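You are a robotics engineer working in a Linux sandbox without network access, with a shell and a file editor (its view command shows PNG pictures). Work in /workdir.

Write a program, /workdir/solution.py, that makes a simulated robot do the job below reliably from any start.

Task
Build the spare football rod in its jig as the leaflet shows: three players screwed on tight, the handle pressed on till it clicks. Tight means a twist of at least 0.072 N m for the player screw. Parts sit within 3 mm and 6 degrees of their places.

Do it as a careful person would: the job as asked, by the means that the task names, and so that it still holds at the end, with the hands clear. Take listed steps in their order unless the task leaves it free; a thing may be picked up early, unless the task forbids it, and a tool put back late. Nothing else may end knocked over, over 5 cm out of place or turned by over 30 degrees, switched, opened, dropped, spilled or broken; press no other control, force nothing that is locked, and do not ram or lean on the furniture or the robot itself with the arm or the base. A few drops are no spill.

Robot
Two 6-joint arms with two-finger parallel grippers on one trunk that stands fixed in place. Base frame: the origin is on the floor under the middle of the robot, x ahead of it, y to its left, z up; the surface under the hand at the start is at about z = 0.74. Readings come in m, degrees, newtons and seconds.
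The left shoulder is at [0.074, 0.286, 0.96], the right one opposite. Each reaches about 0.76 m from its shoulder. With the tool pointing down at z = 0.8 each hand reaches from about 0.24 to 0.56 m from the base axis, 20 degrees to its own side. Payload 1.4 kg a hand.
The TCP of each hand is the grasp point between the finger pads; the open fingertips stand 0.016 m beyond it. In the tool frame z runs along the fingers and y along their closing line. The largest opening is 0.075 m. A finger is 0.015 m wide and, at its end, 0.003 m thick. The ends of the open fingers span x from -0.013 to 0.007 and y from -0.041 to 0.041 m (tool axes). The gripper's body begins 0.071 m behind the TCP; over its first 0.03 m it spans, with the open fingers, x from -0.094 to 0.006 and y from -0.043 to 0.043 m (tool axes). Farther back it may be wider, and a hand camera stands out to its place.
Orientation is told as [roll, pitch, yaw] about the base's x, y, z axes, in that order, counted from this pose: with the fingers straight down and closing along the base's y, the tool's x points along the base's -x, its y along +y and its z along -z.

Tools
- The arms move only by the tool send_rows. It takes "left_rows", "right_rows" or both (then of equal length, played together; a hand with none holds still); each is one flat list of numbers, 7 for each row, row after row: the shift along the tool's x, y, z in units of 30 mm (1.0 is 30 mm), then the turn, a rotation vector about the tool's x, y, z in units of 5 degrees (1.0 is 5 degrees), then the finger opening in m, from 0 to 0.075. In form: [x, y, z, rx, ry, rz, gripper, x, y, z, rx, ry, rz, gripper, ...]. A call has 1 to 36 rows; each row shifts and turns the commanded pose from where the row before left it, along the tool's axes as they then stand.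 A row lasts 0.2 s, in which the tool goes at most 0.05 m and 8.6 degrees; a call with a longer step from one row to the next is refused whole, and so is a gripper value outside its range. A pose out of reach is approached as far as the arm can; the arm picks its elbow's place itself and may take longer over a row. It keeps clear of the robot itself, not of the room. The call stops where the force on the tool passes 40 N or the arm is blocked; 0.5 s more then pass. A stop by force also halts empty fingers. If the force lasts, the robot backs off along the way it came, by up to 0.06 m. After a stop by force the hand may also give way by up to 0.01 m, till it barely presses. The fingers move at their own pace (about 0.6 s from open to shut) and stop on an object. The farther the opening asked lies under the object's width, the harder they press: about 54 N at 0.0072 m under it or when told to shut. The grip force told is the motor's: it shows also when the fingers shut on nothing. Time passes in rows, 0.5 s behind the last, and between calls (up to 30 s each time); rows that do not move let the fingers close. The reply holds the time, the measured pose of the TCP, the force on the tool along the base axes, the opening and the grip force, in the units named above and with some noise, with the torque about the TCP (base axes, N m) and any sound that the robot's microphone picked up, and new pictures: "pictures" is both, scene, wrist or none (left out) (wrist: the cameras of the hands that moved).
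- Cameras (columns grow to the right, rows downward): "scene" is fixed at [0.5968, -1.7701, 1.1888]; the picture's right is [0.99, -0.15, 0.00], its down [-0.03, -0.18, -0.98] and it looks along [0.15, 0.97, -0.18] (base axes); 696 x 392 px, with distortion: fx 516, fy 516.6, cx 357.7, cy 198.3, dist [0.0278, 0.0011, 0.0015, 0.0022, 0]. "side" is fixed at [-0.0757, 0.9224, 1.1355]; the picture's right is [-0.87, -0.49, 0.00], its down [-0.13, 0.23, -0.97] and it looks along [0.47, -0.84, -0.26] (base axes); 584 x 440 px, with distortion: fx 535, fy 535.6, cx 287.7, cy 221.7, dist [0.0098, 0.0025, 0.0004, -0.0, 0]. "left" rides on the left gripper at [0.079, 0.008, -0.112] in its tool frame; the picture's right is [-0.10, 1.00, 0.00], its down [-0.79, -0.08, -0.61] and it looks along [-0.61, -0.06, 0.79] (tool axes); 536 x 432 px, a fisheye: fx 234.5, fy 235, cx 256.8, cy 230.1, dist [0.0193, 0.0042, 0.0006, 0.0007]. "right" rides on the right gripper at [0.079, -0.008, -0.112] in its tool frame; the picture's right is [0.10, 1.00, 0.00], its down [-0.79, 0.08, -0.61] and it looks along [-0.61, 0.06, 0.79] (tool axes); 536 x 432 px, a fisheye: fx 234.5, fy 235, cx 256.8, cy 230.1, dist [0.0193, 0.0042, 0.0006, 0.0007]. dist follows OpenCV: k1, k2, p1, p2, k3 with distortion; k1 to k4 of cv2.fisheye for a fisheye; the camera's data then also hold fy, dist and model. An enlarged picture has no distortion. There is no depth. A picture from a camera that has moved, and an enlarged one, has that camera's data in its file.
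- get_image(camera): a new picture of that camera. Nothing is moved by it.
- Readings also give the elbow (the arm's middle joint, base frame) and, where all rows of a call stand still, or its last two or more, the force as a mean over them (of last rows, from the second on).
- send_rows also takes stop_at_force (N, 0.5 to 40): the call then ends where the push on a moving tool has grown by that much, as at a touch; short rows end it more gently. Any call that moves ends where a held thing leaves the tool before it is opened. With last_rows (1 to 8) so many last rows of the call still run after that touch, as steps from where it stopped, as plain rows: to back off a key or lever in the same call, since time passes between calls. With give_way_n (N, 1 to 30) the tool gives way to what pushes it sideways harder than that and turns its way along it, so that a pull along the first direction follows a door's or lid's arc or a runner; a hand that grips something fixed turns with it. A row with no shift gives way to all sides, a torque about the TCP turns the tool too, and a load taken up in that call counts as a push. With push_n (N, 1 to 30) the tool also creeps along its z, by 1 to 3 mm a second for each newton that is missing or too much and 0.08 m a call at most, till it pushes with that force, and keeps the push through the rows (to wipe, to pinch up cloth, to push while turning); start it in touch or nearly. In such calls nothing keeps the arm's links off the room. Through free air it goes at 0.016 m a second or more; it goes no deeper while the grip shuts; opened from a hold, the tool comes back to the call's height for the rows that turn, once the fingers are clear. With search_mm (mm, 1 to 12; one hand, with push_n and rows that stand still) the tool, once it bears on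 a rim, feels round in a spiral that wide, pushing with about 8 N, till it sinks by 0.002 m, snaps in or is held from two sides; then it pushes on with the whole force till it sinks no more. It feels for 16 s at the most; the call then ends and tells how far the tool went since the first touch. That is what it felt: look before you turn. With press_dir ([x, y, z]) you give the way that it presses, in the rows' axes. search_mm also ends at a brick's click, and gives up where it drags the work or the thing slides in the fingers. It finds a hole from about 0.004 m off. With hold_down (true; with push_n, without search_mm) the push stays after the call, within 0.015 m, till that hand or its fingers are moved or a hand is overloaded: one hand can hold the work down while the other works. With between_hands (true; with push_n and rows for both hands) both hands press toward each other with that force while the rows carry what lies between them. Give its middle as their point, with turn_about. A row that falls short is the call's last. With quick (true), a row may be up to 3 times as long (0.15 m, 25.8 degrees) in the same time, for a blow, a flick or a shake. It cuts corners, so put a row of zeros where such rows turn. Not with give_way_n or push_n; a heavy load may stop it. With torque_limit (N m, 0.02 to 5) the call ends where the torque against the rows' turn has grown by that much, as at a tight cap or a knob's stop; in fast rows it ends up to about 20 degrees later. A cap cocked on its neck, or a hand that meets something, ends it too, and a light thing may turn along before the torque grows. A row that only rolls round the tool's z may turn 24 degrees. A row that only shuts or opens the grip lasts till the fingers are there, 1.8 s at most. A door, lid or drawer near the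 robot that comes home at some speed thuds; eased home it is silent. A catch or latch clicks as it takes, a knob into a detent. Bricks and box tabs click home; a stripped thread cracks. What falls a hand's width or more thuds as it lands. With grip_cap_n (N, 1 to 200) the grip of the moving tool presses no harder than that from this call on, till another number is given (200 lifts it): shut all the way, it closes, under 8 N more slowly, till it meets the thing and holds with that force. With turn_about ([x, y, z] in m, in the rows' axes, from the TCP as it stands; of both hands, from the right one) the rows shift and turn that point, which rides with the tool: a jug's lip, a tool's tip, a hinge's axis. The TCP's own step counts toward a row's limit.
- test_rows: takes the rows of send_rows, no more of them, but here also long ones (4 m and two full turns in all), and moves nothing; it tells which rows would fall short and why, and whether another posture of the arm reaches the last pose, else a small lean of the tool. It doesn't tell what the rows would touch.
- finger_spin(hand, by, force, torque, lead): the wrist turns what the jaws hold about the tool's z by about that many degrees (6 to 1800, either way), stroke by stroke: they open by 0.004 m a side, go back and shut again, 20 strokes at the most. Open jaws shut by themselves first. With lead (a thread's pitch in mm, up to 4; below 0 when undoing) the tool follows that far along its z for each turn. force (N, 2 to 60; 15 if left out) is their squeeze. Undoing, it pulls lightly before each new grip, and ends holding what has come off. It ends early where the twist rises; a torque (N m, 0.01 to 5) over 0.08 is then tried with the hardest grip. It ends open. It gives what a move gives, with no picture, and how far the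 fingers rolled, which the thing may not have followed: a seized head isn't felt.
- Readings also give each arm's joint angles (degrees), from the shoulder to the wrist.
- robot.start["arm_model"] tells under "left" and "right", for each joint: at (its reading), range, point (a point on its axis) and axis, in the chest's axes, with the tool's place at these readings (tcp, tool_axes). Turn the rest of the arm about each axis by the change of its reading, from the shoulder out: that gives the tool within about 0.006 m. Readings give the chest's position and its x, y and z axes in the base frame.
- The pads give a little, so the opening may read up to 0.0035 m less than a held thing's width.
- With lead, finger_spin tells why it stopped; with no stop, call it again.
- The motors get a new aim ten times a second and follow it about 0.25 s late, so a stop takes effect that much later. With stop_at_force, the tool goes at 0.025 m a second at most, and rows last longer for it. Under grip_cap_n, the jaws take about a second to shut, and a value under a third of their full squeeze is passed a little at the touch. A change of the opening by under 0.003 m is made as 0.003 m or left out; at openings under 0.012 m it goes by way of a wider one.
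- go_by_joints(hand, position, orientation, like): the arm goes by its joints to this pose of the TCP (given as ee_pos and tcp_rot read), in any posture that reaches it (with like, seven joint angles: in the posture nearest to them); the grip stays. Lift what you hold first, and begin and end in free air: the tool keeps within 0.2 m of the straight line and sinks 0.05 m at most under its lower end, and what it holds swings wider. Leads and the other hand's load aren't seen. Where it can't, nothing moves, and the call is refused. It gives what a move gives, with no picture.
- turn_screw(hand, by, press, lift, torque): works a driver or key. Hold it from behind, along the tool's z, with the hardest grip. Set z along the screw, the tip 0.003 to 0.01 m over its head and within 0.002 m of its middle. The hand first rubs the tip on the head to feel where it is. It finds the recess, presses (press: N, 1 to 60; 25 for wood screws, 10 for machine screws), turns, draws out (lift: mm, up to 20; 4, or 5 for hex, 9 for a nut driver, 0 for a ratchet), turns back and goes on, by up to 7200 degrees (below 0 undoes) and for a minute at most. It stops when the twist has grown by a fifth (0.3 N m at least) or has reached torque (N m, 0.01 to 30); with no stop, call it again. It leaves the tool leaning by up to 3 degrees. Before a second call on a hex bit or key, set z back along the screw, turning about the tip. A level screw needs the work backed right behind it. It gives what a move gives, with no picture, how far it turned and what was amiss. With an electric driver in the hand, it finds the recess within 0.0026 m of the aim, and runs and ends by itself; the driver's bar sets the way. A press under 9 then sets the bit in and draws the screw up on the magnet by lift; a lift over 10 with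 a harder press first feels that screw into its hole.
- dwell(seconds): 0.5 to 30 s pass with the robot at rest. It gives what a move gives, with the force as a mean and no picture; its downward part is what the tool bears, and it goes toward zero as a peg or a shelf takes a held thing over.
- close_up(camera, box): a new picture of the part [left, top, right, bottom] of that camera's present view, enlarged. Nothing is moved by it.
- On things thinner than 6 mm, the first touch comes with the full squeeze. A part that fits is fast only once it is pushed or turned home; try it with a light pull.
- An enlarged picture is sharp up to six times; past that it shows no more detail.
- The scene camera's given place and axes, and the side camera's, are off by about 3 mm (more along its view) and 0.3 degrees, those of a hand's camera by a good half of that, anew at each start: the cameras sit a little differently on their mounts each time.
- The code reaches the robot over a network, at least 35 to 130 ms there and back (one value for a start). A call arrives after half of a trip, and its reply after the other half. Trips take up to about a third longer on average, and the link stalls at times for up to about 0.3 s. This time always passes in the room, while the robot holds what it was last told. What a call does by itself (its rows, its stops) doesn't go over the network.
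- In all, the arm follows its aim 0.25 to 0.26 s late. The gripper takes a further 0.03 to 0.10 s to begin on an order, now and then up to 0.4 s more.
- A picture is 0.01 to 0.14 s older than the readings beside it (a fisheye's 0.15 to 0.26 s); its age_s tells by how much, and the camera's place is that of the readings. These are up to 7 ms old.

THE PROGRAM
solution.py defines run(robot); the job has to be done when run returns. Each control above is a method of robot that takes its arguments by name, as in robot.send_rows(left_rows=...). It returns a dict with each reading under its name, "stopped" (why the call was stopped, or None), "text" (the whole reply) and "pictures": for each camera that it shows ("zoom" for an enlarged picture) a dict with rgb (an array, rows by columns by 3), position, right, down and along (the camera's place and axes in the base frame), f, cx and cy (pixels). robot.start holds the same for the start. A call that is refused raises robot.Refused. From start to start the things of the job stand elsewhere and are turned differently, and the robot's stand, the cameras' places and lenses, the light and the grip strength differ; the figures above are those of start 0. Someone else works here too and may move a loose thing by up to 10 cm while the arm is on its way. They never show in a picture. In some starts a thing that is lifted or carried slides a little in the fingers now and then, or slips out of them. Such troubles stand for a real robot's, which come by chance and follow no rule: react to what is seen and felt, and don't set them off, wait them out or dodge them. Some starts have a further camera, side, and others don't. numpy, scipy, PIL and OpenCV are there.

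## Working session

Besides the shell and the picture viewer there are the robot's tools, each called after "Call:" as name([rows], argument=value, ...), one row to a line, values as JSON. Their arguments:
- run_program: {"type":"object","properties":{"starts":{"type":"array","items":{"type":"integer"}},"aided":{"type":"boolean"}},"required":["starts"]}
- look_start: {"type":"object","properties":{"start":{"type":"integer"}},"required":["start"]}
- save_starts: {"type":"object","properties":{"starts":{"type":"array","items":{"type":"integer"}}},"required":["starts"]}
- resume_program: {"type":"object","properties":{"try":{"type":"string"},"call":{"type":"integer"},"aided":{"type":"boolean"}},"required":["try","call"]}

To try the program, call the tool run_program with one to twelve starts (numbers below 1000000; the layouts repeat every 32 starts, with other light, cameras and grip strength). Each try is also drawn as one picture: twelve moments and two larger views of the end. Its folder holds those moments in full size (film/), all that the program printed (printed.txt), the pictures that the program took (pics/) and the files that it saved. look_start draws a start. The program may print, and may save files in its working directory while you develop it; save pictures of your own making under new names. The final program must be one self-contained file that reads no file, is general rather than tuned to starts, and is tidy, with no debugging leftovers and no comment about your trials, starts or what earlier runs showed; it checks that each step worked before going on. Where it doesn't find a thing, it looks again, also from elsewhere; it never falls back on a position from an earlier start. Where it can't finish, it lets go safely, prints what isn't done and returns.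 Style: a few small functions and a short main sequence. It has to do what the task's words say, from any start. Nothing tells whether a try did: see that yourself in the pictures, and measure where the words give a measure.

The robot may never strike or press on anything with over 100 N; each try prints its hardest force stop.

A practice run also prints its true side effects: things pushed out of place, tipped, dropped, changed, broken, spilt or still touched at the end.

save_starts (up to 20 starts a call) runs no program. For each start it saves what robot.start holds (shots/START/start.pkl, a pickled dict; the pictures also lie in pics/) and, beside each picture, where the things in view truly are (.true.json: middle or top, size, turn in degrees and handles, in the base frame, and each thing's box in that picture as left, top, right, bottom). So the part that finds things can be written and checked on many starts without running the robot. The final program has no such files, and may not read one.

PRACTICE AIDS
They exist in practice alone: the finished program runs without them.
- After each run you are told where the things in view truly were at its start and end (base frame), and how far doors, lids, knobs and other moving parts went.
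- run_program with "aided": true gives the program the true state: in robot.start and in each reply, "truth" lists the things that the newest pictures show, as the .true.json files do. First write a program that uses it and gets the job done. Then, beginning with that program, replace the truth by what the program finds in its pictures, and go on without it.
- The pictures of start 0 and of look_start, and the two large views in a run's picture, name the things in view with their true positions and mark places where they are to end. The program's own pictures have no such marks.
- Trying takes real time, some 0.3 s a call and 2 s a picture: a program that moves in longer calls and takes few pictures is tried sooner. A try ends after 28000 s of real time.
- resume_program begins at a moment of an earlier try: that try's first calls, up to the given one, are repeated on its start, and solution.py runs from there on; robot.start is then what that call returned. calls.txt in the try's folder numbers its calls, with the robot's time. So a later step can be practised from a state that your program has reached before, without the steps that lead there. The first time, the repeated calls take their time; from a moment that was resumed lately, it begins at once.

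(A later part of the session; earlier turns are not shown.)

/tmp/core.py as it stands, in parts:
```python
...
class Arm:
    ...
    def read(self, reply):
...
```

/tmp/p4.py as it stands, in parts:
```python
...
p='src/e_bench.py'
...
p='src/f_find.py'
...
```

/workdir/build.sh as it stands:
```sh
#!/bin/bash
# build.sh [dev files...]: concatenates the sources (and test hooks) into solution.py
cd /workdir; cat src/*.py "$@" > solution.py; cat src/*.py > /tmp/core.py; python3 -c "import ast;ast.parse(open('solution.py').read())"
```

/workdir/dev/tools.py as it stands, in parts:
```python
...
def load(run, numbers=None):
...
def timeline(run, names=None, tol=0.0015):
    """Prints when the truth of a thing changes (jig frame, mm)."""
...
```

```bash
cd /workdir; cat dev/hooks.py dev/tools.py dev/h.py dev/ed.py; cat mkstate.py show.py n.sh
```

```text
# ---- dev hooks
import pickle, warnings, traceback; warnings.simplefilter("ignore")
np.set_printoptions(precision=2, suppress=True, linewidth=200)
LOG, MOVES, CTX, STATES = [], [], {}, {}
def mm(T):
    d = untwist(T); return np.r_[d[:3] * 1000, np.degrees(d[3:])].round(1)
def dump():
    pickle.dump(LOG, open('log.pkl', 'wb')); pickle.dump(MOVES, open('moves.pkl', 'wb')); pickle.dump(STATES, open('states.pkl', 'wb'))
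_send = Arm.send
def send_logged(self, aims, *a, **k):
    q0, aim0 = self.q, self.aim
    try:
        return _send(self, aims, *a, **k)
    finally:
        MOVES.append(dict(n=CTX['robot'].n, hand=self.hand, q0=q0, aim0=aim0, aims=np.atleast_2d(aims), q=self.q, aim=self.aim, force=self.reply[self.hand + '_force'], torque=self.reply[self.hand + '_torque'], told=self.told, tool=self.tool, width=self.width, clock=self.reply['clock']))
Arm.send = send_logged
class Spy:
    def __init__(self, robot):
        self._r, self.start, self.Refused, self.truth, self.n, self.pics = robot, robot.start, robot.Refused, robot.start.get('truth'), 0, 0
    def __getattr__(self, name):
        def call(**k):
            self.n += 1
            r = getattr(self._r, name)(**k)
            self.pics += len(r.get('pictures') or ())
            if r.get('truth'): self.truth = r['truth']
            if r.get('heard'): say('HEARD', r['heard'])
            if r.get('stopped') and 'torque' not in r['stopped']: say('STOPPED', r['stopped'])
            return r
        return call
NAMES = {JIG: 'jig', BACK: 'back', FRONT: 'front', HANDLE: 'handle', ROD: 'rod', RESTING_ROD: 'rrod', SCREW: 'screw', SCREW_BLOCK: 'sblock', TOOL_BLOCK: 'tblock', SCREWDRIVER: 'driver', ROD_REST: 'rest', LEAFLET: 'leaflet', UNSEEN: 'unseen', ROD_END: 'end'}
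NOTES = open('notes.txt', 'w')
def say(*a):
    print('[%d]' % CTX['robot'].n, *a, file=NOTES, flush=True)
def place_text(T):
    return '(%.1f %.1f %.1f | %.1f %.1f %.1f)' % (*(T[:3, 3] * 1000), *Rotation.from_matrix(T[:3, :3]).as_euler('xyz', degrees=True))
def note(tag, *a):
    if tag in ('fix', 'refine', 'near'):
        view, thing, T, share = a
        if not hasattr(view, 'number'): view.number = len(LOG) - 1
        LOG[view.number]['items'].append((tag, NAMES.get(thing.shape, 'jig'), view.eye, thing.T, T, share))
        say('v%d' % view.number, tag, NAMES.get(thing.shape), '%.2f' % share, place_text(T), 'moved', mm(inv(thing.T) @ T))
    elif tag == 'plan':
        arm, thing, n, place, direct, cost = a; g = GRIPS[thing.shape]
        say('PLAN %.1f' % cost, arm.hand, NAMES[thing.shape], place_text(thing.T), 'grip', place_text(g.poses[n] @ inv(pose(DOWN))), round(g.openings[n], 4), 'to', place_text(place), direct)
    elif tag == 'grip':
        arm, thing, grip = a
        say('grip off', mm(inv(thing.T @ grip) @ arm.tool), 'q', arm.q.round(0))
    elif tag == 'step':
        bench, name = a; names = list(STEPS.values())
        if name in names:
            k = names.index(name); again = sum(1 for key in STATES if key % 100 == k)
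            say('STEP', k + 100 * again, name, 'clock', bench.arms[0].reply['clock'], bench.arms[1].reply['clock']); save_state(bench, k + 100 * again); dump()
            if k == 2 and not again:
                for t in bench.things: say('  ', NAMES[t.shape], place_text(t.T))
            if k == CTX.get('until'): raise SystemExit
    else:
        say(tag, *a)
_look = Arm.look
def look_logged(self, *a, **k):
    view = _look(self, *a, **k); view.number = len(LOG)
    LOG.append(dict(lens={k: v for k, v in view.lens.items() if k != 'rgb'}, pic=self.robot.pics - 1, eye=view.eye, free=cv2.imencode('.png', view.free)[1], items=[], truth=self.robot.truth, n=self.robot.n, tool=self.tool, hand=self.hand, width=self.width, q=self.q))
    return view
Arm.look = look_logged
def save_state(bench, k):
    arms = []
    for a in bench.arms:
        d = {k: v for k, v in a.__dict__.items() if k not in ('robot', 'reply', 'held')}; d['lens'] = {k: v for k, v in a.lens.items() if k != 'rgb'}
        d['held'] = bench.things.index(a.held) if a.held else None; arms.append(d)
    STATES[k] = pickle.dumps(dict(things=[(NAMES[t.shape], t.T, t.placed) for t in bench.things], arms=arms, n=CTX['robot'].n, k=k, sides=bench.sides, done=[list(STEPS).index(s) for s in bench.done], more=[(t.troubles, t.shunned) for t in bench.things]))
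def restore(robot, state):
    s = pickle.loads(state); shapes = {v: k for k, v in NAMES.items()}
    bench = Bench.__new__(Bench); bench.unseen = bench.busy = None; bench.arms = []; bench.things = []; bench.sides = s['sides']; bench.rng = np.random.default_rng(0); bench.surveys = 1; bench.doubtful = []
    for n, T, placed in s['things']:
        bench.add(shapes[n], T).placed = placed; bench.things[-1].turned = 0
        if n == 'unseen': bench.unseen = bench.things[-1]
    bench.jig = bench.things[0]; bench.done = {list(STEPS)[k] for k in s.get('done', range(s['k']))}
    for t, m in zip(bench.things, s.get('more', ())): t.troubles, t.shunned = m
    for d in s['arms']:
        a = Arm.__new__(Arm); a.__dict__.update(d); a.robot = robot; a.reply = robot.start; a.lens = dict(a.lens, rgb=np.zeros((432, 536, 3))); bench.arms.append(a)
        a.held = None if a.held is None else bench.things[a.held]
    return bench, s
_run = run
def run(robot):
    robot = CTX['robot'] = Spy(robot)
    try:
        if 'STATE' in globals():
            bench, s = restore(robot, STATE); robot.n = s['n']
            if 'experiment' in globals():
                return experiment(bench)
            undone = work(bench)
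            attempt(bench, 'taking the hands clear', withdraw); print('undone', undone[:1])
        else:
            _run(robot)
    except SystemExit:
        pass
    except Exception:
        say(traceback.format_exc()); print(traceback.format_exc()[-600:])
    finally:
        dump()
import pickle, glob, sys
from PIL import Image
np.set_printoptions(precision=3, suppress=True, linewidth=200)
def draw(view, items, scale=1, text=''):
    im = cv2.resize(view.lens['rgb'], None, fx=scale, fy=scale, interpolation=cv2.INTER_CUBIC)
    im[cv2.resize(view.free, im.shape[1::-1], interpolation=cv2.INTER_NEAREST) == 0, 2] //= 2
    for it in items:
        P, uv, n, tone = outline(view, *it)
        for u, t in zip(uv, tone):
            cv2.circle(im, tuple(int(x) for x in ((u + 0.5) * scale - 0.5) * 16), 12, (255, 0, 0) if t.any() else (0, 255, 0), -1, cv2.LINE_AA, 4)
    cv2.putText(im, text, (5, 18), 0, 0.55, (255, 255, 0), 2)
    return im
def sheet(ims, out, cols=2, scale=1):
    if scale != 1: ims = [cv2.resize(i, None, fx=scale, fy=scale, interpolation=cv2.INTER_AREA) for i in ims]
    h = max(i.shape[0] for i in ims); w = max(i.shape[1] for i in ims)
    M = np.zeros((h * ((len(ims) + cols - 1) // cols), w * cols, 3), np.uint8)
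    for k, i in enumerate(ims): M[k // cols * h:k // cols * h + i.shape[0], k % cols * w:k % cols * w + i.shape[1]] = i
    Image.fromarray(M).save(out)
def mm(T):
    d = untwist(T); return np.r_[d[:3] * 1000, np.degrees(d[3:])].round(1)
COL = [(200,0,0),(0,150,0),(0,0,220),(200,140,0),(160,0,160),(0,160,160),(0,0,0)]
def plot(series, title='', size=(430, 300), xs=None):
    im = np.full((size[1], size[0], 3), 255, np.uint8)
    lo = min(np.nanmin(s) for s in series); hi = max(np.nanmax(s) for s in series) + 1e-9
    xs = xs if xs is not None else [np.arange(len(s)) for s in series]
    x0 = min(np.min(x) for x in xs); x1 = max(np.max(x) for x in xs) + 1e-9
    f = lambda x, y: np.c_[40 + (np.asarray(x) - x0) / (x1 - x0) * (size[0] - 50), size[1] - 15 - (np.asarray(y) - lo) / (hi - lo) * (size[1] - 35)].astype(np.int32)
    for v in np.linspace(lo, hi, 6):
        p = f([x0, x1], [v, v]); cv2.line(im, tuple(map(int, p[0])), tuple(map(int, p[1])), (220,) * 3); cv2.putText(im, '%.2f' % v, (0, int(p[0, 1])), 0, 0.35, (0, 0, 0))
    for k, (x, s) in enumerate(zip(xs, series)):
        cv2.polylines(im, [f(x, s)], False, COL[k % 7], 1, cv2.LINE_AA)
    cv2.putText(im, title + '  x:%.1f..%.1f' % (x0, x1), (60, 12), 0, 0.45, (0, 0, 0)); return im
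def load(run, numbers=None):
    out = pickle.load(open(f'/workdir/runs/{run}/log.pkl', 'rb'))
    pics = sorted((p for p in glob.glob(f'/workdir/runs/{run}/pics/*.png') if '/000_' not in p), key=lambda p: int(p.split('/')[-1].split('_')[0]))
    if out and 'pic' in out[-1] and 0 < len(pics) - out[-1]['pic'] - 1 < 3 and len(open(f'/workdir/runs/{run}/notes.txt').readline().split('STEP 0')) == 1: pics = pics[len(pics) - out[-1]['pic'] - 1:]
    for k, r in enumerate(out):
        if numbers is not None and k not in numbers: continue
        if 'pic' in r:
            r['lens']['rgb'] = np.array(Image.open(pics[r['pic']]).convert('RGB'))
            v = View(r['lens'], r['eye']); v.free = cv2.imdecode(r['free'], 0)
        else:
            v = View(r['lens'], r['eye']); v.free = np.unpackbits(r['free'])[:v.free.size].reshape(v.free.shape)
        r['view'] = v
    return out
def bundle(make, par, free, obs, rounds=4):
    """obs: [view, T, others]"""
    for it in range(rounds):
        shape = make(par); H = np.zeros((len(free),) * 2); g = np.zeros(len(free)); ss = nn = 0
        shapes = [make({**par, k: par[k] + 1e-6}) for k in free]
        for o in obs:
            o[1], share, _ = fit(o[0], shape, o[1], doubt(3, 3), o[2], rough=False)
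            if share < 0.35: continue
            P, uv, n, tone = outline(o[0], shape, o[1], o[2])
            off, st = peaks(o[0], uv, n, tone, 5)
            w = st * np.exp(-0.5 * (off / (2.5 if it < rounds / 2 else 1.2)) ** 2); w /= w.sum(1, keepdims=True) + .15
            r = (w * off).sum(1) / (w.sum(1) + 1e-9); w = w.sum(1)
            Jp = np.einsum('ni,nij->nj', n, motion(o[0], o[1], P, uv))
            us = [outline(o[0], s, o[1], o[2])[1] for s in shapes]
            if any(len(u) != len(uv) for u in us): print('skip'); continue
            Js = np.stack([((u - uv) * n).sum(1) / 1e-6 for u in us], 1)
            A = Jp.T * w @ Jp + np.eye(6); B = Jp.T * w @ Js
            H += Js.T * w @ Js - B.T @ np.linalg.solve(A, B)
            g += Js.T * w @ r - B.T @ np.linalg.solve(A, Jp.T * w @ r)
            ss += (w * r * r).sum(); nn += w.sum()
        d = np.linalg.solve(H + np.eye(len(free)) * 3, g)
        for k, v in zip(free, d): par[k] += float(np.clip(v, -1, 1))
    print('rms %.2f' % np.sqrt(ss / nn), {k: round(par[k], 2) for k in free})
def truths(L):
    """name -> list of (xy in jig frame, yaw)"""
    th = {}
    for r in L:
        for t in (r.get('truth') or []):
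            if 'size' in t: th[(t['name'], tuple(t['centre']))] = t
    o = np.array([t['centre'] for t in th.values() if t['name'] == 'screw block'][0][:2]) + (.061, .33)
    out = {}
    for t in th.values(): out.setdefault(t['name'], []).append((np.array(t['centre'][:2]) - o, t['yaw']))
    return out
def note(*a): pass
SHAPES = dict(jig=JIG, back=BACK, front=FRONT, handle=HANDLE, rod=ROD, rrod=RESTING_ROD, screw=SCREW, sblock=SCREW_BLOCK, tblock=TOOL_BLOCK, driver=SCREWDRIVER, rest=ROD_REST, leaflet=LEAFLET, end=ROD_END)
def show(run, numbers, out='/tmp/a.png', cols=3, scale=1, bare=False):
    L = load(run, numbers); ims = []
    for k in numbers:
        r = L[k]; last = {}
        for tag, name, eye, T0, T, share in r['items']: last[name] = (SHAPES[name], r['eye'] @ inv(eye) @ T, share)
        ims.append(draw(r['view'], [] if bare else [x[:2] for x in last.values()], 1, 'v%d ' % k + ' '.join('%s %.2f' % (n, x[2]) for n, x in last.items())))
    sheet(ims, out, cols, scale)
class _R: pass
def offline(n):
    rb = _R(); rb.start = pickle.load(open(f'/workdir/shots/{n}/start.pkl', 'rb')); b = Bench(rb)
    things, errors = pickle.load(open(f'/workdir/dev/lay{n}.pkl', 'rb'))
    b.things = [Thing(SHAPES[k], T) for k, T in things]
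    for a, e in zip(b.arms, errors): a.error = e
    return b
def state(run, k):
    """The bench as it was before step k of a run."""
    s = pickle.loads(pickle.load(open(f'/workdir/runs/{run}/states.pkl', 'rb'))[k])
    bench = Bench.__new__(Bench); bench.unseen = bench.busy = None; bench.arms = []; bench.things = []; bench.sides = s['sides']; bench.rng = np.random.default_rng(0); bench.surveys = 1; bench.doubtful = []
    shapes = dict(SHAPES, unseen=UNSEEN)
    for n, T, placed in s['things']:
        bench.add(shapes[n], T).placed = placed
        if n == 'unseen': bench.unseen = bench.things[-1]
    bench.jig = bench.things[0]
    for d in s['arms']:
        a = Arm.__new__(Arm); a.__dict__.update(d); a.held = None; bench.arms.append(a)
    return bench
def fake(bench):
    def follow(self, way, *a, **k): self.q = self.aim = np.atleast_2d(way)[-1]; print('  move', self.hand, len(way), self.q.round())
    Arm.follow = follow; Arm.look = lambda self, *a: None; Bench.fix = lambda *a: None
def timeline(run, names=None, tol=0.0015):
    """Prints when the truth of a thing changes (jig frame, mm)."""
    L = pickle.load(open(f'/workdir/runs/{run}/log.pkl', 'rb')); seen = []; o = None
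    for r in L:
        for t in r.get('truth') or []:
            if t['name'] == 'screw block' and o is None: o = np.array(t['centre'][:2]) + (.06, .33)
    for k, r in enumerate(L):
        for t in r.get('truth') or []:
            if 'centre' not in t or (names and not any(n in t['name'] for n in names)): continue
            c = np.r_[np.array(t['centre'][:2]) - o, t['centre'][2] - 0.784]
            if not any(n == t['name'] and np.abs(c - p).max() < tol for n, p in seen):
                seen.append((t['name'], c)); print('v%d [%d]' % (k, r['n']), t['name'], (c * 1000).round(0), t.get('yaw'), {a: b for a, b in t.items() if a not in ('name', 'centre', 'yaw', 'size', 'box', 'top', 'boxes')} or '')
def survey_views(run):
    """The views of a run's first survey, with the eyes that the jig fixes gave; and the truths."""
    L0 = pickle.load(open(f'/workdir/runs/{run}/log.pkl', 'rb')); n1 = pickle.loads(pickle.load(open(f'/workdir/runs/{run}/states.pkl', 'rb'))[1])['n']
    ks = [k for k, r in enumerate(L0) if r['n'] > n1][:14]; L = load(run, ks)
    for k in ks:
        for tag, name, eye, T0, T, share in L[k]['items']:
            if tag == 'fix' and share >= .55: L[k]['view'].eye = inv(T) @ eye
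    return [L[k]['view'] for k in ks], truths(L0[:ks[-1]])
exec(open('/tmp/core.py').read()); exec(open('/workdir/dev/tools.py').read())
def sub(path, old, new):
    s=open(path).read(); assert s.count(old)==1,(path,old,s.count(old)); open(path,'w').write(s.replace(old,new))
def between_(path, a, b, new):
    s=open(path).read(); i=s.index(a); j=s.index(b,i); open(path,'w').write(s[:i]+new+s[j:])
import sys,base64,pickle
run,k=sys.argv[1],int(sys.argv[2])
s=pickle.load(open(f'/workdir/runs/{run}/states.pkl','rb'))[k]
until=f'CTX["until"] = {sys.argv[3]}\n' if len(sys.argv)>3 else ''
open('/workdir/dev/state.py','w').write('\nimport base64\nSTATE = base64.b64decode(%r)\n'%base64.b64encode(s)+until)
print('call',pickle.loads(s)['n'])
import sys
exec(open('/workdir/dev/h.py').read())
a=sys.argv; show(a[1],[int(x) for x in a[4:] if x!='bare'],cols=int(a[2]),scale=float(a[3]),bare='bare' in a)
#!/bin/bash
# n.sh RUN FROM TO [grep -v pattern]: notes between two call numbers
awk -v a=$2 -v b=$3 '{n=substr($1,2)+0; if(n>=a && n<=b) print}' /workdir/runs/$1/notes.txt | grep -v "${4:-fix jig}" | cut -c1-${W:-140}
```

```bash
cd /workdir; ls runs | grep 039; for s in 14 15 19; do echo "== $s"; grep -E "TROUBLE|STEP 2 |^\[[0-9]+\]    " runs/039_start$s/notes.txt | cut -c1-140 | head -34; done
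```

```text
039_start10
039_start12
039_start13
039_start14
039_start15
039_start16
039_start17
039_start18
039_start19
039_start20
039_start21
039_start6
== 14
[89] STEP 2 the left back half clock 150.1 164.7
[89]    jig (0.0 0.0 0.0 | 0.0 0.0 0.0)
[89]    back (-164.5 183.0 -30.0 | 0.0 0.0 88.0)
[89]    back (-173.5 0.0 -30.0 | 0.0 0.0 -104.0)
[89]    back (-187.0 327.0 -30.0 | 0.0 0.0 96.0)
[89]    front (-172.0 -108.0 -44.0 | 0.0 0.0 96.0)
[89]    front (-118.0 -571.5 -44.0 | 0.0 0.0 -128.0)
[89]    front (-140.5 -297.0 -44.0 | 0.0 0.0 104.0)
[89]    handle (57.5 -363.0 -28.5 | 0.0 0.0 72.0)
[89]    driver (-101.5 420.0 -29.0 | 0.0 0.0 -27.0)
[89]    rrod (125.0 67.5 -22.0 | 0.0 0.0 88.0)
[89]    leaflet (218.0 -74.5 -44.0 | 0.0 0.0 1.0)
[89]    tblock (54.4 -478.8 26.9 | 0.2 0.0 -0.0)
[89]    sblock (-60.0 -329.4 -23.6 | 0.0 -0.1 -0.1)
[89]    screw (-77.4 -434.8 -39.1 | -0.2 4.4 58.0)
[89]    screw (-95.7 -126.5 -39.3 | 0.1 4.3 -110.5)
[89]    screw (124.1 -356.9 -39.1 | -0.3 4.4 83.6)
[483] TROUBLE setting the middle screw no hand gets at it
[486] TROUBLE setting the middle screw no hand gets at it
[489] TROUBLE setting the middle screw no hand gets at it
[593] TROUBLE setting the middle screw no hand gets at it
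[597] TROUBLE setting the middle screw no hand gets at it
[644] TROUBLE setting the middle screw no hand gets at it
[709] TROUBLE setting the middle screw no hand gets at it
[712] TROUBLE setting the middle screw no hand gets at it
== 15
[97] STEP 2 the left back half clock 159.8 176.9
[97]    jig (0.0 0.0 0.0 | 0.0 0.0 0.0)
[97]    back (-128.5 168.0 -30.0 | 0.0 0.0 88.0)
[97]    back (-190.0 355.5 -30.0 | 0.0 0.0 88.0)
[97]    back (-104.5 310.5 -30.0 | 0.0 0.0 -176.0)
[97]    front (-140.5 -187.5 -44.0 | 0.0 0.0 88.0)
[97]    front (-119.5 -22.5 -44.0 | 0.0 0.0 16.0)
[97]    front (-68.5 -471.0 -44.0 | 0.0 0.0 -32.0)
[97]    handle (69.5 -327.0 -28.5 | 0.0 0.0 72.0)
[97]    driver (-71.5 391.5 -29.0 | 0.0 0.0 9.0)
[97]    rrod (107.0 81.0 -22.0 | 0.0 0.0 90.5)
[97]    leaflet (225.5 -97.0 -44.0 | 0.0 0.0 3.0)
[97]    tblock (55.0 -480.7 26.1 | -0.4 0.3 0.2)
[97]    sblock (-61.0 -330.0 -22.8 | 0.1 0.0 -0.1)
[97]    screw (-140.4 -352.6 -39.3 | -0.1 4.3 -73.7)
[97]    screw (-128.1 -329.3 -39.2 | 0.1 4.4 88.8)
[331] TROUBLE the right front half it does not lie in its nest
[564] TROUBLE setting the middle screw it is not where it was
[570] TROUBLE setting the middle screw no hand gets at it
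[588] TROUBLE setting the middle screw no hand gets at it
[664] TROUBLE setting the middle screw no hand gets at it
[670] TROUBLE setting the middle screw no hand gets at it
[676] TROUBLE setting the middle screw no hand gets at it
[743] TROUBLE setting the middle screw no hand gets at it
[746] TROUBLE setting the middle screw no hand gets at it
== 19
[100] STEP 2 the left back half clock 149.6 183.4
[100]    jig (0.0 0.0 0.0 | 0.0 0.0 0.0)
[100]    back (-133.0 199.5 -30.0 | 0.0 0.0 16.0)
[100]    back (-137.5 55.5 -30.0 | 0.0 0.0 80.0)
[100]    back (-185.5 331.5 -30.0 | 0.0 0.0 96.0)
[100]    front (-130.0 -195.0 -44.0 | 0.0 0.0 -96.0)
[100]    front (-136.0 -307.5 -44.0 | 0.0 0.0 -40.0)
[100]    front (-56.5 -523.5 -44.0 | 0.0 0.0 -96.0)
[100]    handle (59.0 -358.5 -28.5 | 0.0 0.0 90.0)
[100]    driver (-52.0 403.5 -29.0 | 0.0 0.0 -3.0)
[100]    rrod (129.5 79.5 -22.0 | 0.0 0.0 87.0)
[100]    leaflet (227.0 -4.0 -44.0 | 0.0 0.0 1.0)
[100]    tblock (55.8 -485.1 26.3 | -0.1 0.1 0.2)
[100]    sblock (-59.6 -329.7 -23.6 | 0.0 0.1 0.0)
[100]    screw (-43.1 -267.7 -39.1 | 0.0 4.4 68.4)
[100]    screw (-169.9 -142.8 -39.3 | -0.1 4.3 -148.8)
[100]    screw (234.2 -299.7 -39.3 | -1.0 4.3 87.2)
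[472] TROUBLE setting the middle screw no hand gets at it
[475] TROUBLE setting the middle screw no hand gets at it
[478] TROUBLE setting the middle screw no hand gets at it
[539] TROUBLE setting the middle screw no hand gets at it
[542] TROUBLE setting the middle screw no hand gets at it
[548] TROUBLE setting the middle screw no hand gets at it
[602] TROUBLE setting the middle screw no hand gets at it
[608] TROUBLE setting the middle screw no hand gets at it
```

```bash
cd /workdir; ls runs/039_start19 runs/039_start19/film; cat dev/t_cover.py; cat dev/t_where.py
```

```text
runs/039_start19:
calls.txt
film
film.png
log.pkl
moves.pkl
notes.txt
pics
printed.txt
solution.py
states.pkl

runs/039_start19/film:
00_0s.png
01_36s.png
02_80s.png
03_109s.png
04_158s.png
05_227s.png
06_286s.png
07_405s.png
08_505s.png
09_626s.png
10_872s.png
11_966s.png
exec(open('/workdir/dev/h.py').read())
import time as _t
run, k, N = sys.argv[1], int(sys.argv[2]), int(sys.argv[3])
b = state(run, k); NEARBY = len(sys.argv) > 4
for t in b.things[:0]: print({v:k for k,v in SHAPES.items()}.get(t.shape), (t.T[:3,3]*1000).round(), round(float(heading(t.T))), t.placed)
print(len(GRIPS[SCREW].poses), GRIPS[SCREW].fine.sum())
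b.things = [t for t in b.things if t.shape is not SCREW or t.placed]
rel = Relief(b.things); rng = np.random.default_rng(1); bad = 0; n = 0
base = b.arms[1].error[BASE][:2] - (0.06, -0.3)
cases = [(56,-427,140)] if 'start4' in run else []
while n < N:
    x, y, h = cases.pop() if cases else (rng.uniform(-210, 210), rng.uniform(-520, -100), rng.uniform(0, 360))
    p = np.array([x, y]) * MM - base
    if p[0] > 0.71 or p[0] < 0.28 or np.hypot(*p) > 0.73: continue
    T = shift(x*MM, y*MM) @ turn(Z, h) @ LOOKS[SCREW][0]
    if (x, y) == (56, -427): T[:2, 3] = x*MM, y*MM
    s = Thing(SCREW, T); pts = apply(T, s.skin())
    if rel.room(rel.easy, pts + round_about(0, 0.004)[:, None] + 3*MM*Z).min() < 0: continue
    if NEARBY and rel.room(rel.wide, pts + round_about(0, 0.03)[:, None] + 20*MM*Z).min() > 0 and p[0] < 0.62: continue
    b.things.append(s); n += 1; t0 = _t.time()
    cost, arm, g, place, direct = plan(b, s, screw_goals(0.19, 45))
    text = ''
    for _ in range(3):
        if np.isfinite(cost): break
        try: a, start, way = plan_push(b, s)
        except Trouble: text += ' NO PUSH'; break
        s.T = pose(p=PUSH * way) @ s.T; text += ' push %s %s;' % (Rotation.from_matrix((start @ inv(pose(DOWN)))[:3, :3]).as_euler('xyz', degrees=True).round(), way[:2].round(1))
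        cost, arm, g, place, direct = plan(b, s, screw_goals(0.19, 45))
    b.things.remove(s)
    if text or cost > 35: print('%4.0f %4.0f %4.0f' % (x, y, h), 'cost %.1f' % cost, arm.hand, direct, '%.1fs' % (_t.time() - t0), text)
    bad += np.isinf(cost)
print('bad', bad, 'of', n)
exec(open('/workdir/dev/h.py').read())
import os
seen = {}
for run in sorted(os.listdir('runs')):
    if run[:3] in ('036', '037', '038', '039'):
        s = int(run.split('start')[1]) % 32
        if s in seen: continue
        L = pickle.load(open(f'runs/{run}/log.pkl', 'rb')); ST = {k: pickle.loads(v)['n'] for k, v in pickle.load(open(f'/workdir/runs/{run}/states.pkl', 'rb')).items()}
        o = next(np.array(t['centre'][:2]) + (.06, .33) for r in L for t in r.get('truth') or [] if t['name'] == 'screw block')
        pts = []
        for r in L:
            for t in r.get('truth') or []:
                if t['name'] == 'player screw' and 'centre' in t and t['centre'][2] < 0.745 and len(pts) < 3 and all(np.linalg.norm(np.array(t['centre'][:2]) - p) > 0.01 for p in pts): pts.append(np.array(t['centre'][:2]))
        seen[s] = (o, pts)
im = np.full((900, 1400, 3), 255, np.uint8)
for s, (o, pts) in sorted(seen.items()):
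    print(s, o.round(3), ' '.join('(%.3f %.3f r%.2f)' % (*p, np.hypot(p[0] - 0.06, p[1] + 0.3)) for p in pts))
    for p in pts:
        for k, q in enumerate((p - (0.5, 0.14), p - o)):
            c = (int(700 * k + 100 - q[1] * 900), int(450 - q[0] * 900)); cv2.circle(im, c, 4, (200, 0, 0), -1); cv2.putText(im, str(s), (c[0] + 4, c[1]), 0, 0.4, (0, 0, 0))
b = state('039_start19', 2)
for t in b.things:
    if t.shape in (JIG, RESTING_ROD, TOOL_BLOCK, SCREW_BLOCK, LEAFLET):
        for box in t.boxes(): cv2.polylines(im, [cv2.convexHull(np.c_[800 - box[:, 1] * 900, 450 - box[:, 0] * 900].astype(np.int32))], True, (0, 0, 200))
Image.fromarray(im[150:720]).save('/tmp/a.png')
pickle.dump(seen, open('dev/where.pkl', 'wb'))
```

View /workdir/runs/039_start19/film.png

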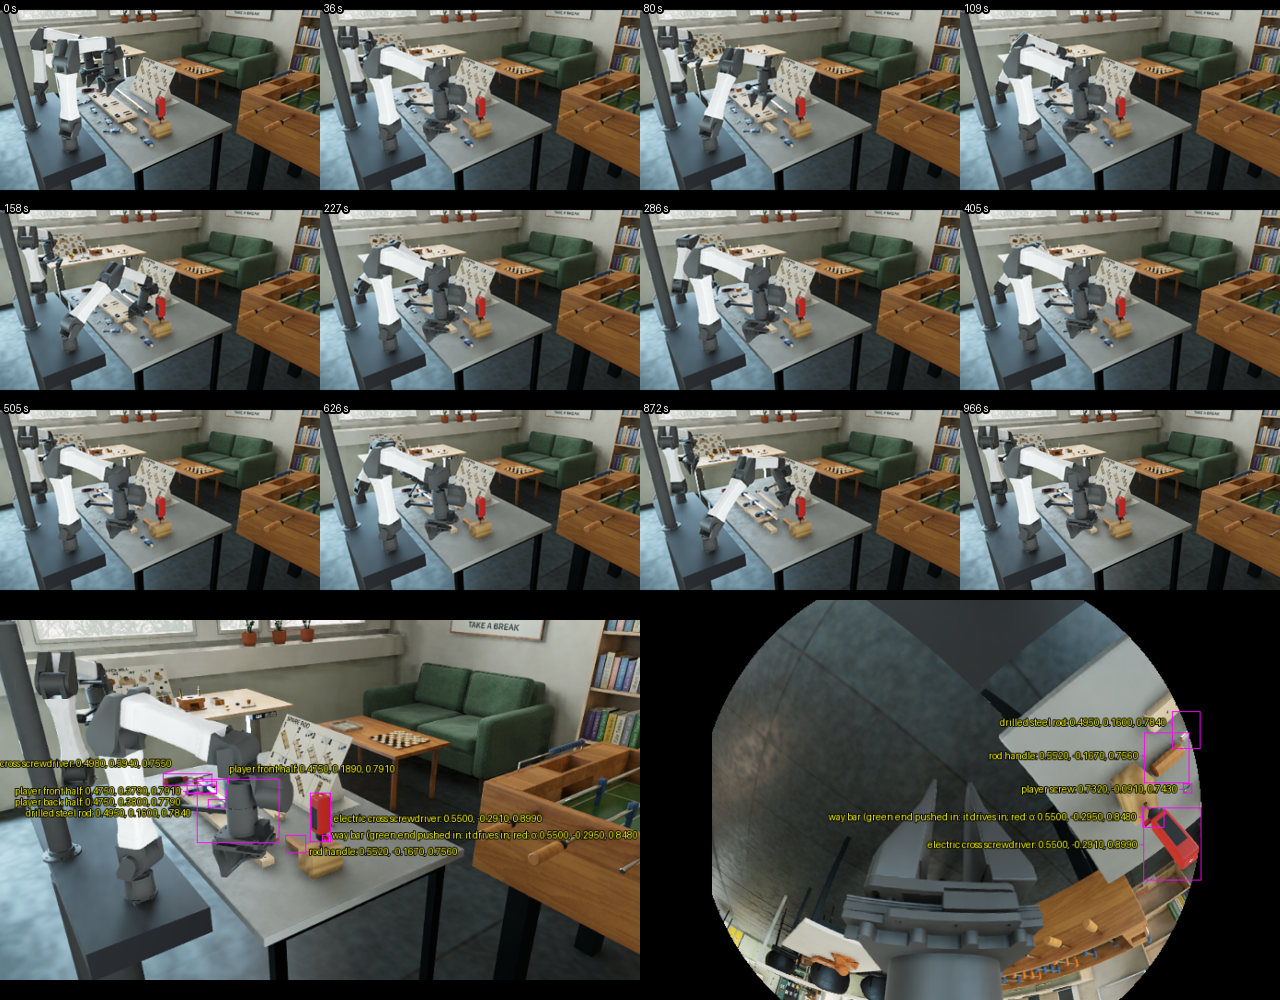

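```bash
cd /workdir; ./build.sh dev/hooks.py; python3 - <<'E'
import pickle, numpy as np
w = pickle.load(open('dev/where.pkl','rb'))
for s,(o,pts) in sorted(w.items()):
    print(s, o.round(3), ' '.join('(%.3f %.3f r%.2f R%.2f)' % (*p, np.hypot(p[0] - 0.06, p[1] + 0.3), np.hypot(*p)) for p in pts))
E
for s in 15 19 16; do W=170 ./n.sh 039_start$s 0 2000 | grep -E "near screw" | tail -3; done
```

```text
0 [0.495 0.04 ] (0.344 -0.223 r0.29 R0.41) (0.288 -0.232 r0.24 R0.37) (0.339 -0.278 r0.28 R0.44)
1 [0.495 0.19 ] (0.316 -0.123 r0.31 R0.34) (0.578 -0.019 r0.59 R0.58) (0.599 -0.102 r0.57 R0.61)
2 [0.495 0.14 ] (0.346 -0.162 r0.32 R0.38) (0.453 -0.290 r0.39 R0.54) (0.581 -0.221 r0.53 R0.62)
3 [0.445 0.09 ] (0.285 -0.120 r0.29 R0.31) (0.257 -0.320 r0.20 R0.41) (0.337 -0.304 r0.28 R0.45)
4 [0.495 0.09 ] (0.540 -0.326 r0.48 R0.63) (0.579 -0.079 r0.56 R0.58) (0.626 -0.251 r0.57 R0.67)
5 [0.495 0.24 ] (0.348 -0.198 r0.31 R0.40) (0.482 -0.019 r0.51 R0.48) (0.424 -0.169 r0.39 R0.46)
6 [0.495 0.09 ] (0.426 -0.338 r0.37 R0.54) (0.477 -0.211 r0.43 R0.52) (0.567 -0.063 r0.56 R0.57)
7 [0.495 0.19 ] (0.304 -0.142 r0.29 R0.34) (0.502 -0.105 r0.48 R0.51) (0.649 -0.056 r0.64 R0.65)
8 [0.495 0.09 ] (0.430 -0.426 r0.39 R0.61) (0.405 -0.368 r0.35 R0.55) (0.617 -0.256 r0.56 R0.67)
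9 [0.495 0.04 ] (0.703 -0.131 r0.66 R0.72) (0.420 -0.381 r0.37 R0.57) (0.372 -0.399 r0.33 R0.55)
10 [0.545 0.09 ] (0.617 -0.130 r0.58 R0.63) (0.488 -0.316 r0.43 R0.58) (0.350 -0.177 r0.32 R0.39)
11 [0.545 0.09 ] (0.405 -0.297 r0.35 R0.50) (0.633 -0.159 r0.59 R0.65) (0.359 -0.017 r0.41 R0.36)
12 [0.495 0.14 ] (0.286 -0.272 r0.23 R0.39) (0.365 -0.033 r0.41 R0.37) (0.323 -0.207 r0.28 R0.38)
13 [0.495 0.19 ] (0.292 -0.043 r0.35 R0.30) (0.460 -0.233 r0.41 R0.52) (0.405 -0.272 r0.35 R0.49)
14 [0.495 0.04 ] (0.393 -0.100 r0.39 R0.41) (0.427 -0.380 r0.38 R0.57) (0.621 -0.299 r0.56 R0.69)
15 [0.495 0.04 ] (0.367 -0.274 r0.31 R0.46) (0.360 -0.325 r0.30 R0.48) (0.660 -0.041 r0.65 R0.66)
16 [0.495 0.19 ] (0.321 -0.214 r0.27 R0.39) (0.395 -0.236 r0.34 R0.46) (0.691 -0.099 r0.66 R0.70)
17 [0.445 0.09 ] (0.526 -0.191 r0.48 R0.56) (0.370 -0.449 r0.34 R0.58) (0.508 0.051 r0.57 R0.51)
18 [0.495 0.14 ] (0.344 -0.205 r0.30 R0.40) (0.287 -0.054 r0.33 R0.29) (0.529 -0.112 r0.51 R0.54)
19 [0.495 0.19 ] (0.313 0.039 r0.42 R0.32) (0.457 -0.060 r0.46 R0.46) (0.732 -0.091 r0.70 R0.74)
20 [0.495 0.09 ] (0.376 0.005 r0.44 R0.38) (0.651 -0.133 r0.61 R0.66) (0.606 -0.325 r0.55 R0.69)
21 [0.495 0.14 ] (0.369 -0.199 r0.33 R0.42) (0.378 -0.239 r0.32 R0.45) (0.615 -0.160 r0.57 R0.64)
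[740] v179 near screw 0.15 (93.6 -147.9 -39.2 | 0.0 4.3 -8.0) moved [2.3 1.3 0.2 0.  0.  0. ]
[743] v180 near screw 0.54 (198.0 -54.6 -39.2 | 0.0 4.3 -143.7) moved [  30.9    3.6    2.3   12.7   -0.  -167.5]
[746] v181 near screw 0.58 (198.0 -55.2 -39.2 | 0.0 4.3 -144.9) moved [ 0.   0.9  0.1  0.1  0.  -4. ]
[600] v146 near screw 0.57 (240.6 -298.8 -39.2 | 0.0 4.4 100.0) moved [-0.4 -5.  -0.  -0.3  0.   4. ]
[602] v147 near screw 0.69 (235.4 -298.0 -39.2 | -0.0 4.3 90.0) moved [ 1.   1.3  0.2  0.8  0.  -4. ]
[608] v148 near screw 0.66 (234.5 -297.8 -39.2 | 0.0 4.4 88.3) moved [ 1.  -0.4  0.   0.1 -0.   0. ]
[102] v33 near screw 0.39 (146.6 -34.7 -39.2 | 0.0 4.3 -100.0) moved [-14.    6.6  -1.1   0.9   0.  -12. ]
[107] v34 near screw 0.18 (9.8 -348.6 -39.2 | -0.0 4.3 12.0) moved [ 3.6 -1.   0.3 -0.3  0.   4. ]
[114] v35 near screw 0.20 (121.1 -26.8 -39.2 | -0.0 4.3 108.0) moved [-7.5 -9.2 -0.6 -2.1  0.  27.9]
```

```bash
cd /workdir; W=170 ./n.sh 039_start15 495 572 | tail -32; python3 - <<'E'
exec(open('/workdir/dev/h.py').read())
timeline('039_start15', ['player screw'], 0.004)
E
```

```text
[498] hold 20.2 (-3.9 0.4 10.8 | -180.0 -69.8 -0.0)
[498] scan 0.0 80.0
[498] v117 refine front 0.83 (-0.2 -191.1 0.3 | -0.2 0.3 -0.1) moved [-0.2 -1.1  0.3 -0.2  0.3 -0.1]
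[498] tip [-15.9   0.6  12.7]
[499] peck 0 [-0.1  1.7  3.2  0.4  0.3 -0.4] miss [-0.   1.   0.1]
[500] v118 refine screw 0.91 (0.1 -189.9 48.4 | -80.3 89.6 99.3) moved [ 0.2  0.3 -0.   0.   0.2  0. ]
[500] hold 20.0 (-3.8 0.1 11.0 | -179.9 -70.0 -0.1)
[500] scan 0.0 77.0
[500] v118 refine front 0.84 (-0.1 -191.3 0.1 | -0.2 0.2 -0.3) moved [-0.1 -1.3  0.1 -0.2  0.2 -0.3]
[500] tip [0.3 1.8 3.4]
[501] peck 1 [-0.1 -0.7 -6.2 -0.2  0.1  0.1] miss [-0.1  0.7 -0. ]
[502] sway 0 [ 1.1 -1.9 -6.3 -0.2 -0.3  0.1]
[503] sway 3 [ -0.5   1.6 -14.6  -0.5   0.5   0. ]
[504] deep [  0.3   1.2 -17.8  -0.1   0.    0.3]
[505] v119 refine screw 0.91 (0.5 -188.8 26.9 | -9.9 87.0 170.4) moved [ 0.4  0.1 -0.2  0.  -2.9 -0.6]
[505] hold 22.9 (-3.9 0.1 11.4 | 178.6 -67.1 1.5)
[509] v120 refine front 0.84 (0.0 -189.1 0.0 | 0.0 0.0 1.6) moved [0.  0.9 0.  0.  0.  1.6]
[509] v120 refine screw 0.85 (0.0 -189.4 22.1 | -125.2 89.9 -123.6) moved [ 0.2  0.6  0.  -1.6  0.1 -0.1]
[509] END gap 0.004113377359003011
[509] STEP 12 setting the middle screw clock 698.9 763.9
[556] v135 near screw 0.87 (176.2 -73.0 -39.2 | 0.0 4.4 -152.0) moved [ 2.9  2.5  0.2  0.6 -0.  -8. ]
[556] v135 refine screw 0.58 (172.5 -69.5 -39.4 | 0.6 4.3 -144.0) moved [ 1.7 -4.9 -0.1 -0.  -0.   8. ]
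[558] v136 near screw 0.86 (174.9 -73.4 -39.2 | 0.0 4.3 -152.0) moved [ 0.4  4.6  0.2  0.   0.  -8. ]
[558] v136 refine screw 0.51 (171.6 -69.5 -39.3 | 0.8 4.3 -140.9) moved [ 1.  -5.  -0.  -0.  -0.  11.1]
[558] PLAN 27.2 right screw (171.6 -69.5 -39.3 | 0.8 4.3 -140.9) grip (10.7 -1.1 14.2 | -11.6 -40.2 -156.8) 0.0323 to (-165.0 115.0 -39.2 | 0.0 4.3 -90.0) False
[564] v137 near screw 0.26 (177.3 -68.0 -39.2 | -0.0 4.3 -141.0) moved [-5.3  2.4 -0.3 -0.8  0.1 -0.1]
[564] TROUBLE setting the middle screw it is not where it was
[567] STEP 112 setting the middle screw clock 858.7 871.6
[570] v138 near screw 0.64 (178.9 -68.8 -39.2 | 0.0 4.3 -145.0) moved [-6.1  4.1 -0.4 -0.5  0.1 -4.1]
[570] v138 refine screw 0.78 (178.3 -68.6 -39.2 | 0.2 4.4 -141.9) moved [ 0.4 -0.5 -0.  -0.   0.   3.1]
[570] TROUBLE setting the middle screw no hand gets at it
[571] STEP 212 setting the middle screw clock 858.7 876.5
v0 [1] player screw [-128. -314.  -41.] 160.0 {'tilt': 85, 'foot_top_z': [0.736, 0.75]}
v0 [1] player screw [-135. -365.  -41.] -140.0 {'tilt': 85, 'foot_top_z': [0.736, 0.75]}
v4 [11] player screw [165. -81. -41.] 147.0 {'tilt': 85, 'foot_top_z': [0.736, 0.75]}
v104 [409] player screw [-141. -141.  -41.] 102.0 {'tilt': 85, 'foot_top_z': [0.736, 0.75]}
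v107 [426] player screw [ 64. 160.  30.] -164.0 {'tilt': 16, 'foot_top_z': [0.797, 0.83]}
v108 [447] player screw [-20. 190.  42.] -164.0 {'tilt': 2, 'foot_top_z': [0.811, 0.842]}
v109 [449] player screw [ -1. 191.  32.] -164.0 {'tilt': 3, 'foot_top_z': [0.801, 0.832]}
v110 [451] player screw [  5. 190.  30.] -164.0 {'tilt': 1, 'foot_top_z': [0.798, 0.829]}
v111 [456] player screw [ -2. 191.   9.] -164.0 {'tilt': 2, 'foot_top_z': [0.778, 0.809]}
v116 [480] player screw [  66. -155.   33.] 163.0 {'tilt': 18, 'foot_top_z': [0.8, 0.833]}
v117 [498] player screw [ -15. -191.   42.] 164.0 {'tilt': 3, 'foot_top_z': [0.81, 0.842]}
v118 [500] player screw [   1. -190.   33.] 164.0 {'tilt': 1, 'foot_top_z': [0.801, 0.832]}
v119 [505] player screw [   0. -190.   10.] 164.0 {'tilt': 2, 'foot_top_z': [0.779, 0.81]}
v141 [588] player screw [173. -77. -41.] 151.0 {'tilt': 85, 'foot_top_z': [0.736, 0.75]}
v160 [664] player screw [185. -67. -41.] 148.0 {'tilt': 85, 'foot_top_z': [0.736, 0.75]}
```

```bash
cd /workdir; grep -E "TROUBLE|STEP" runs/039_start21/notes.txt | sed -n 11,24p | cut -c1-120; a=$(grep -m1 "has swung" runs/039_start21/notes.txt | sed 's/\[\([0-9]*\)\].*/\1/'); W=150 ./n.sh 039_start21 $((a-45)) $((a+1))
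```

```text
[363] STEP 10 setting the left screw clock 473.2 520.5
[425] TROUBLE setting the left screw it has swung in the fingers
[432] STEP 110 setting the left screw clock 626.6 563.1
[471] TROUBLE setting the left screw it has swung in the fingers
[478] STEP 210 setting the left screw clock 693.3 563.1
[529] STEP 11 setting the right screw clock 759.8 563.1
[576] STEP 12 setting the middle screw clock 765.3 825.9
[641] TROUBLE setting the middle screw it has swung in the fingers
[648] STEP 112 setting the middle screw clock 930.5 865.5
[655] TROUBLE setting the middle screw it is not where it was
[658] STEP 212 setting the middle screw clock 945.0 865.5
[741] STEP 13 tightening the left screw clock 1068.6 998.4
[875] STEP 14 tightening the right screw clock 1400.5 998.4
[1047] STEP 15 tightening the middle screw clock 1404.8 1790.9
[387] v95 near screw 0.85 (-156.5 -240.0 -39.2 | 0.0 4.4 30.0) moved [-4.3 -0.4 -0.3  0.   0.   0. ]
[387] v95 refine screw 0.63 (-155.6 -241.5 -39.2 | -0.0 4.4 29.4) moved [ 0.  -1.7  0.  -0.   0.  -0.6]
[387] v95 refine sblock 0.00 (-62.9 -327.2 -23.6 | 0.0 0.2 0.5) moved [0. 0. 0. 0. 0. 0.]
[387] PLAN 0.0 left screw (-155.6 -241.5 -39.2 | -0.0 4.4 29.4) grip (0.6 0.0 12.4 | 0.0 26.3 180.0) 0.021 to (0.0 190.0 45.0 | 180.0 66.0 -60.0) True
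[395] v96 near screw 0.95 (-156.7 -242.4 -39.2 | -0.0 4.4 29.4) moved [-1.4 -0.3 -0.1  0.  -0.   0. ]
[395] v96 refine screw 0.56 (-156.8 -242.2 -39.2 | 0.0 4.3 29.6) moved [-0.1  0.3 -0.  -0.  -0.   0.2]
[397] v97 near screw 0.96 (-156.8 -243.2 -39.2 | 0.0 4.4 29.6) moved [-0.5 -0.9 -0.  -0.   0.  -0. ]
[397] v97 refine screw 0.46 (-156.6 -242.4 -39.2 | -0.1 4.3 28.0) moved [ 0.6  0.6  0.   0.  -0.  -1.6]
[398] grip off [ 1.6  0.4 -3.7 -0.3  0.1  0.1] q [-70.  64.  62.  50.  22.  80.]
[399] width 0.0077
[401] least [6, 40] left
[408] swing [12.4 -0.1  9.1] [3. 0. 0.] 48.89524007836906 [5.4, 0.1, -2.3]
[409] swing [11.2 -0.6  8.7] [7.  0.  6.3] 47.743561921373036 [5.4, 0.5, -2.4]
[410] swing [10.5 -1.9  6.4] [11.   0.  12.4] 46.95857164536729 [5.5, 0.5, 1.2]
[411] swing [10.2 -1.   3.4] [15.   0.  16.9] 46.63693511903563 [4.9, 0.5, 1.6]
[412] swing [ 9.9 -0.7  2.7] [19.   0.  19.2] 46.32932314866382 [6.1, -0.3, -0.5]
[414] swing [ 6.9 -1.   4.3] [23.   0.  21.1] 40.50215020409826 [5.6, -0.1, -0.4]
[416] swing [ 5.7 -0.6  3. ] [27.   0.  24.1] 37.76668279235665 [2.8, -1.4, 2.3]
[418] swing [ 4.5 -0.4  0.4] [31.   0.  26.2] 33.48544648007341 [7.3, -0.7, -1.1]
[422] swung 33.48544648007342 (-5.5 0.0 10.0 | 180.0 -56.5 -0.0)
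[425] v99 refine screw 0.85 (-25.3 189.4 56.5 | -178.7 84.0 1.1) moved [ 2.4 -0.1  0.4  0.   6.1 -0.1]
[425] hold 27.4 (-3.8 0.1 11.8 | 179.8 -62.6 0.2)
[425] scan 20.0 39.0
[425] TROUBLE setting the left screw it has swung in the fingers
```

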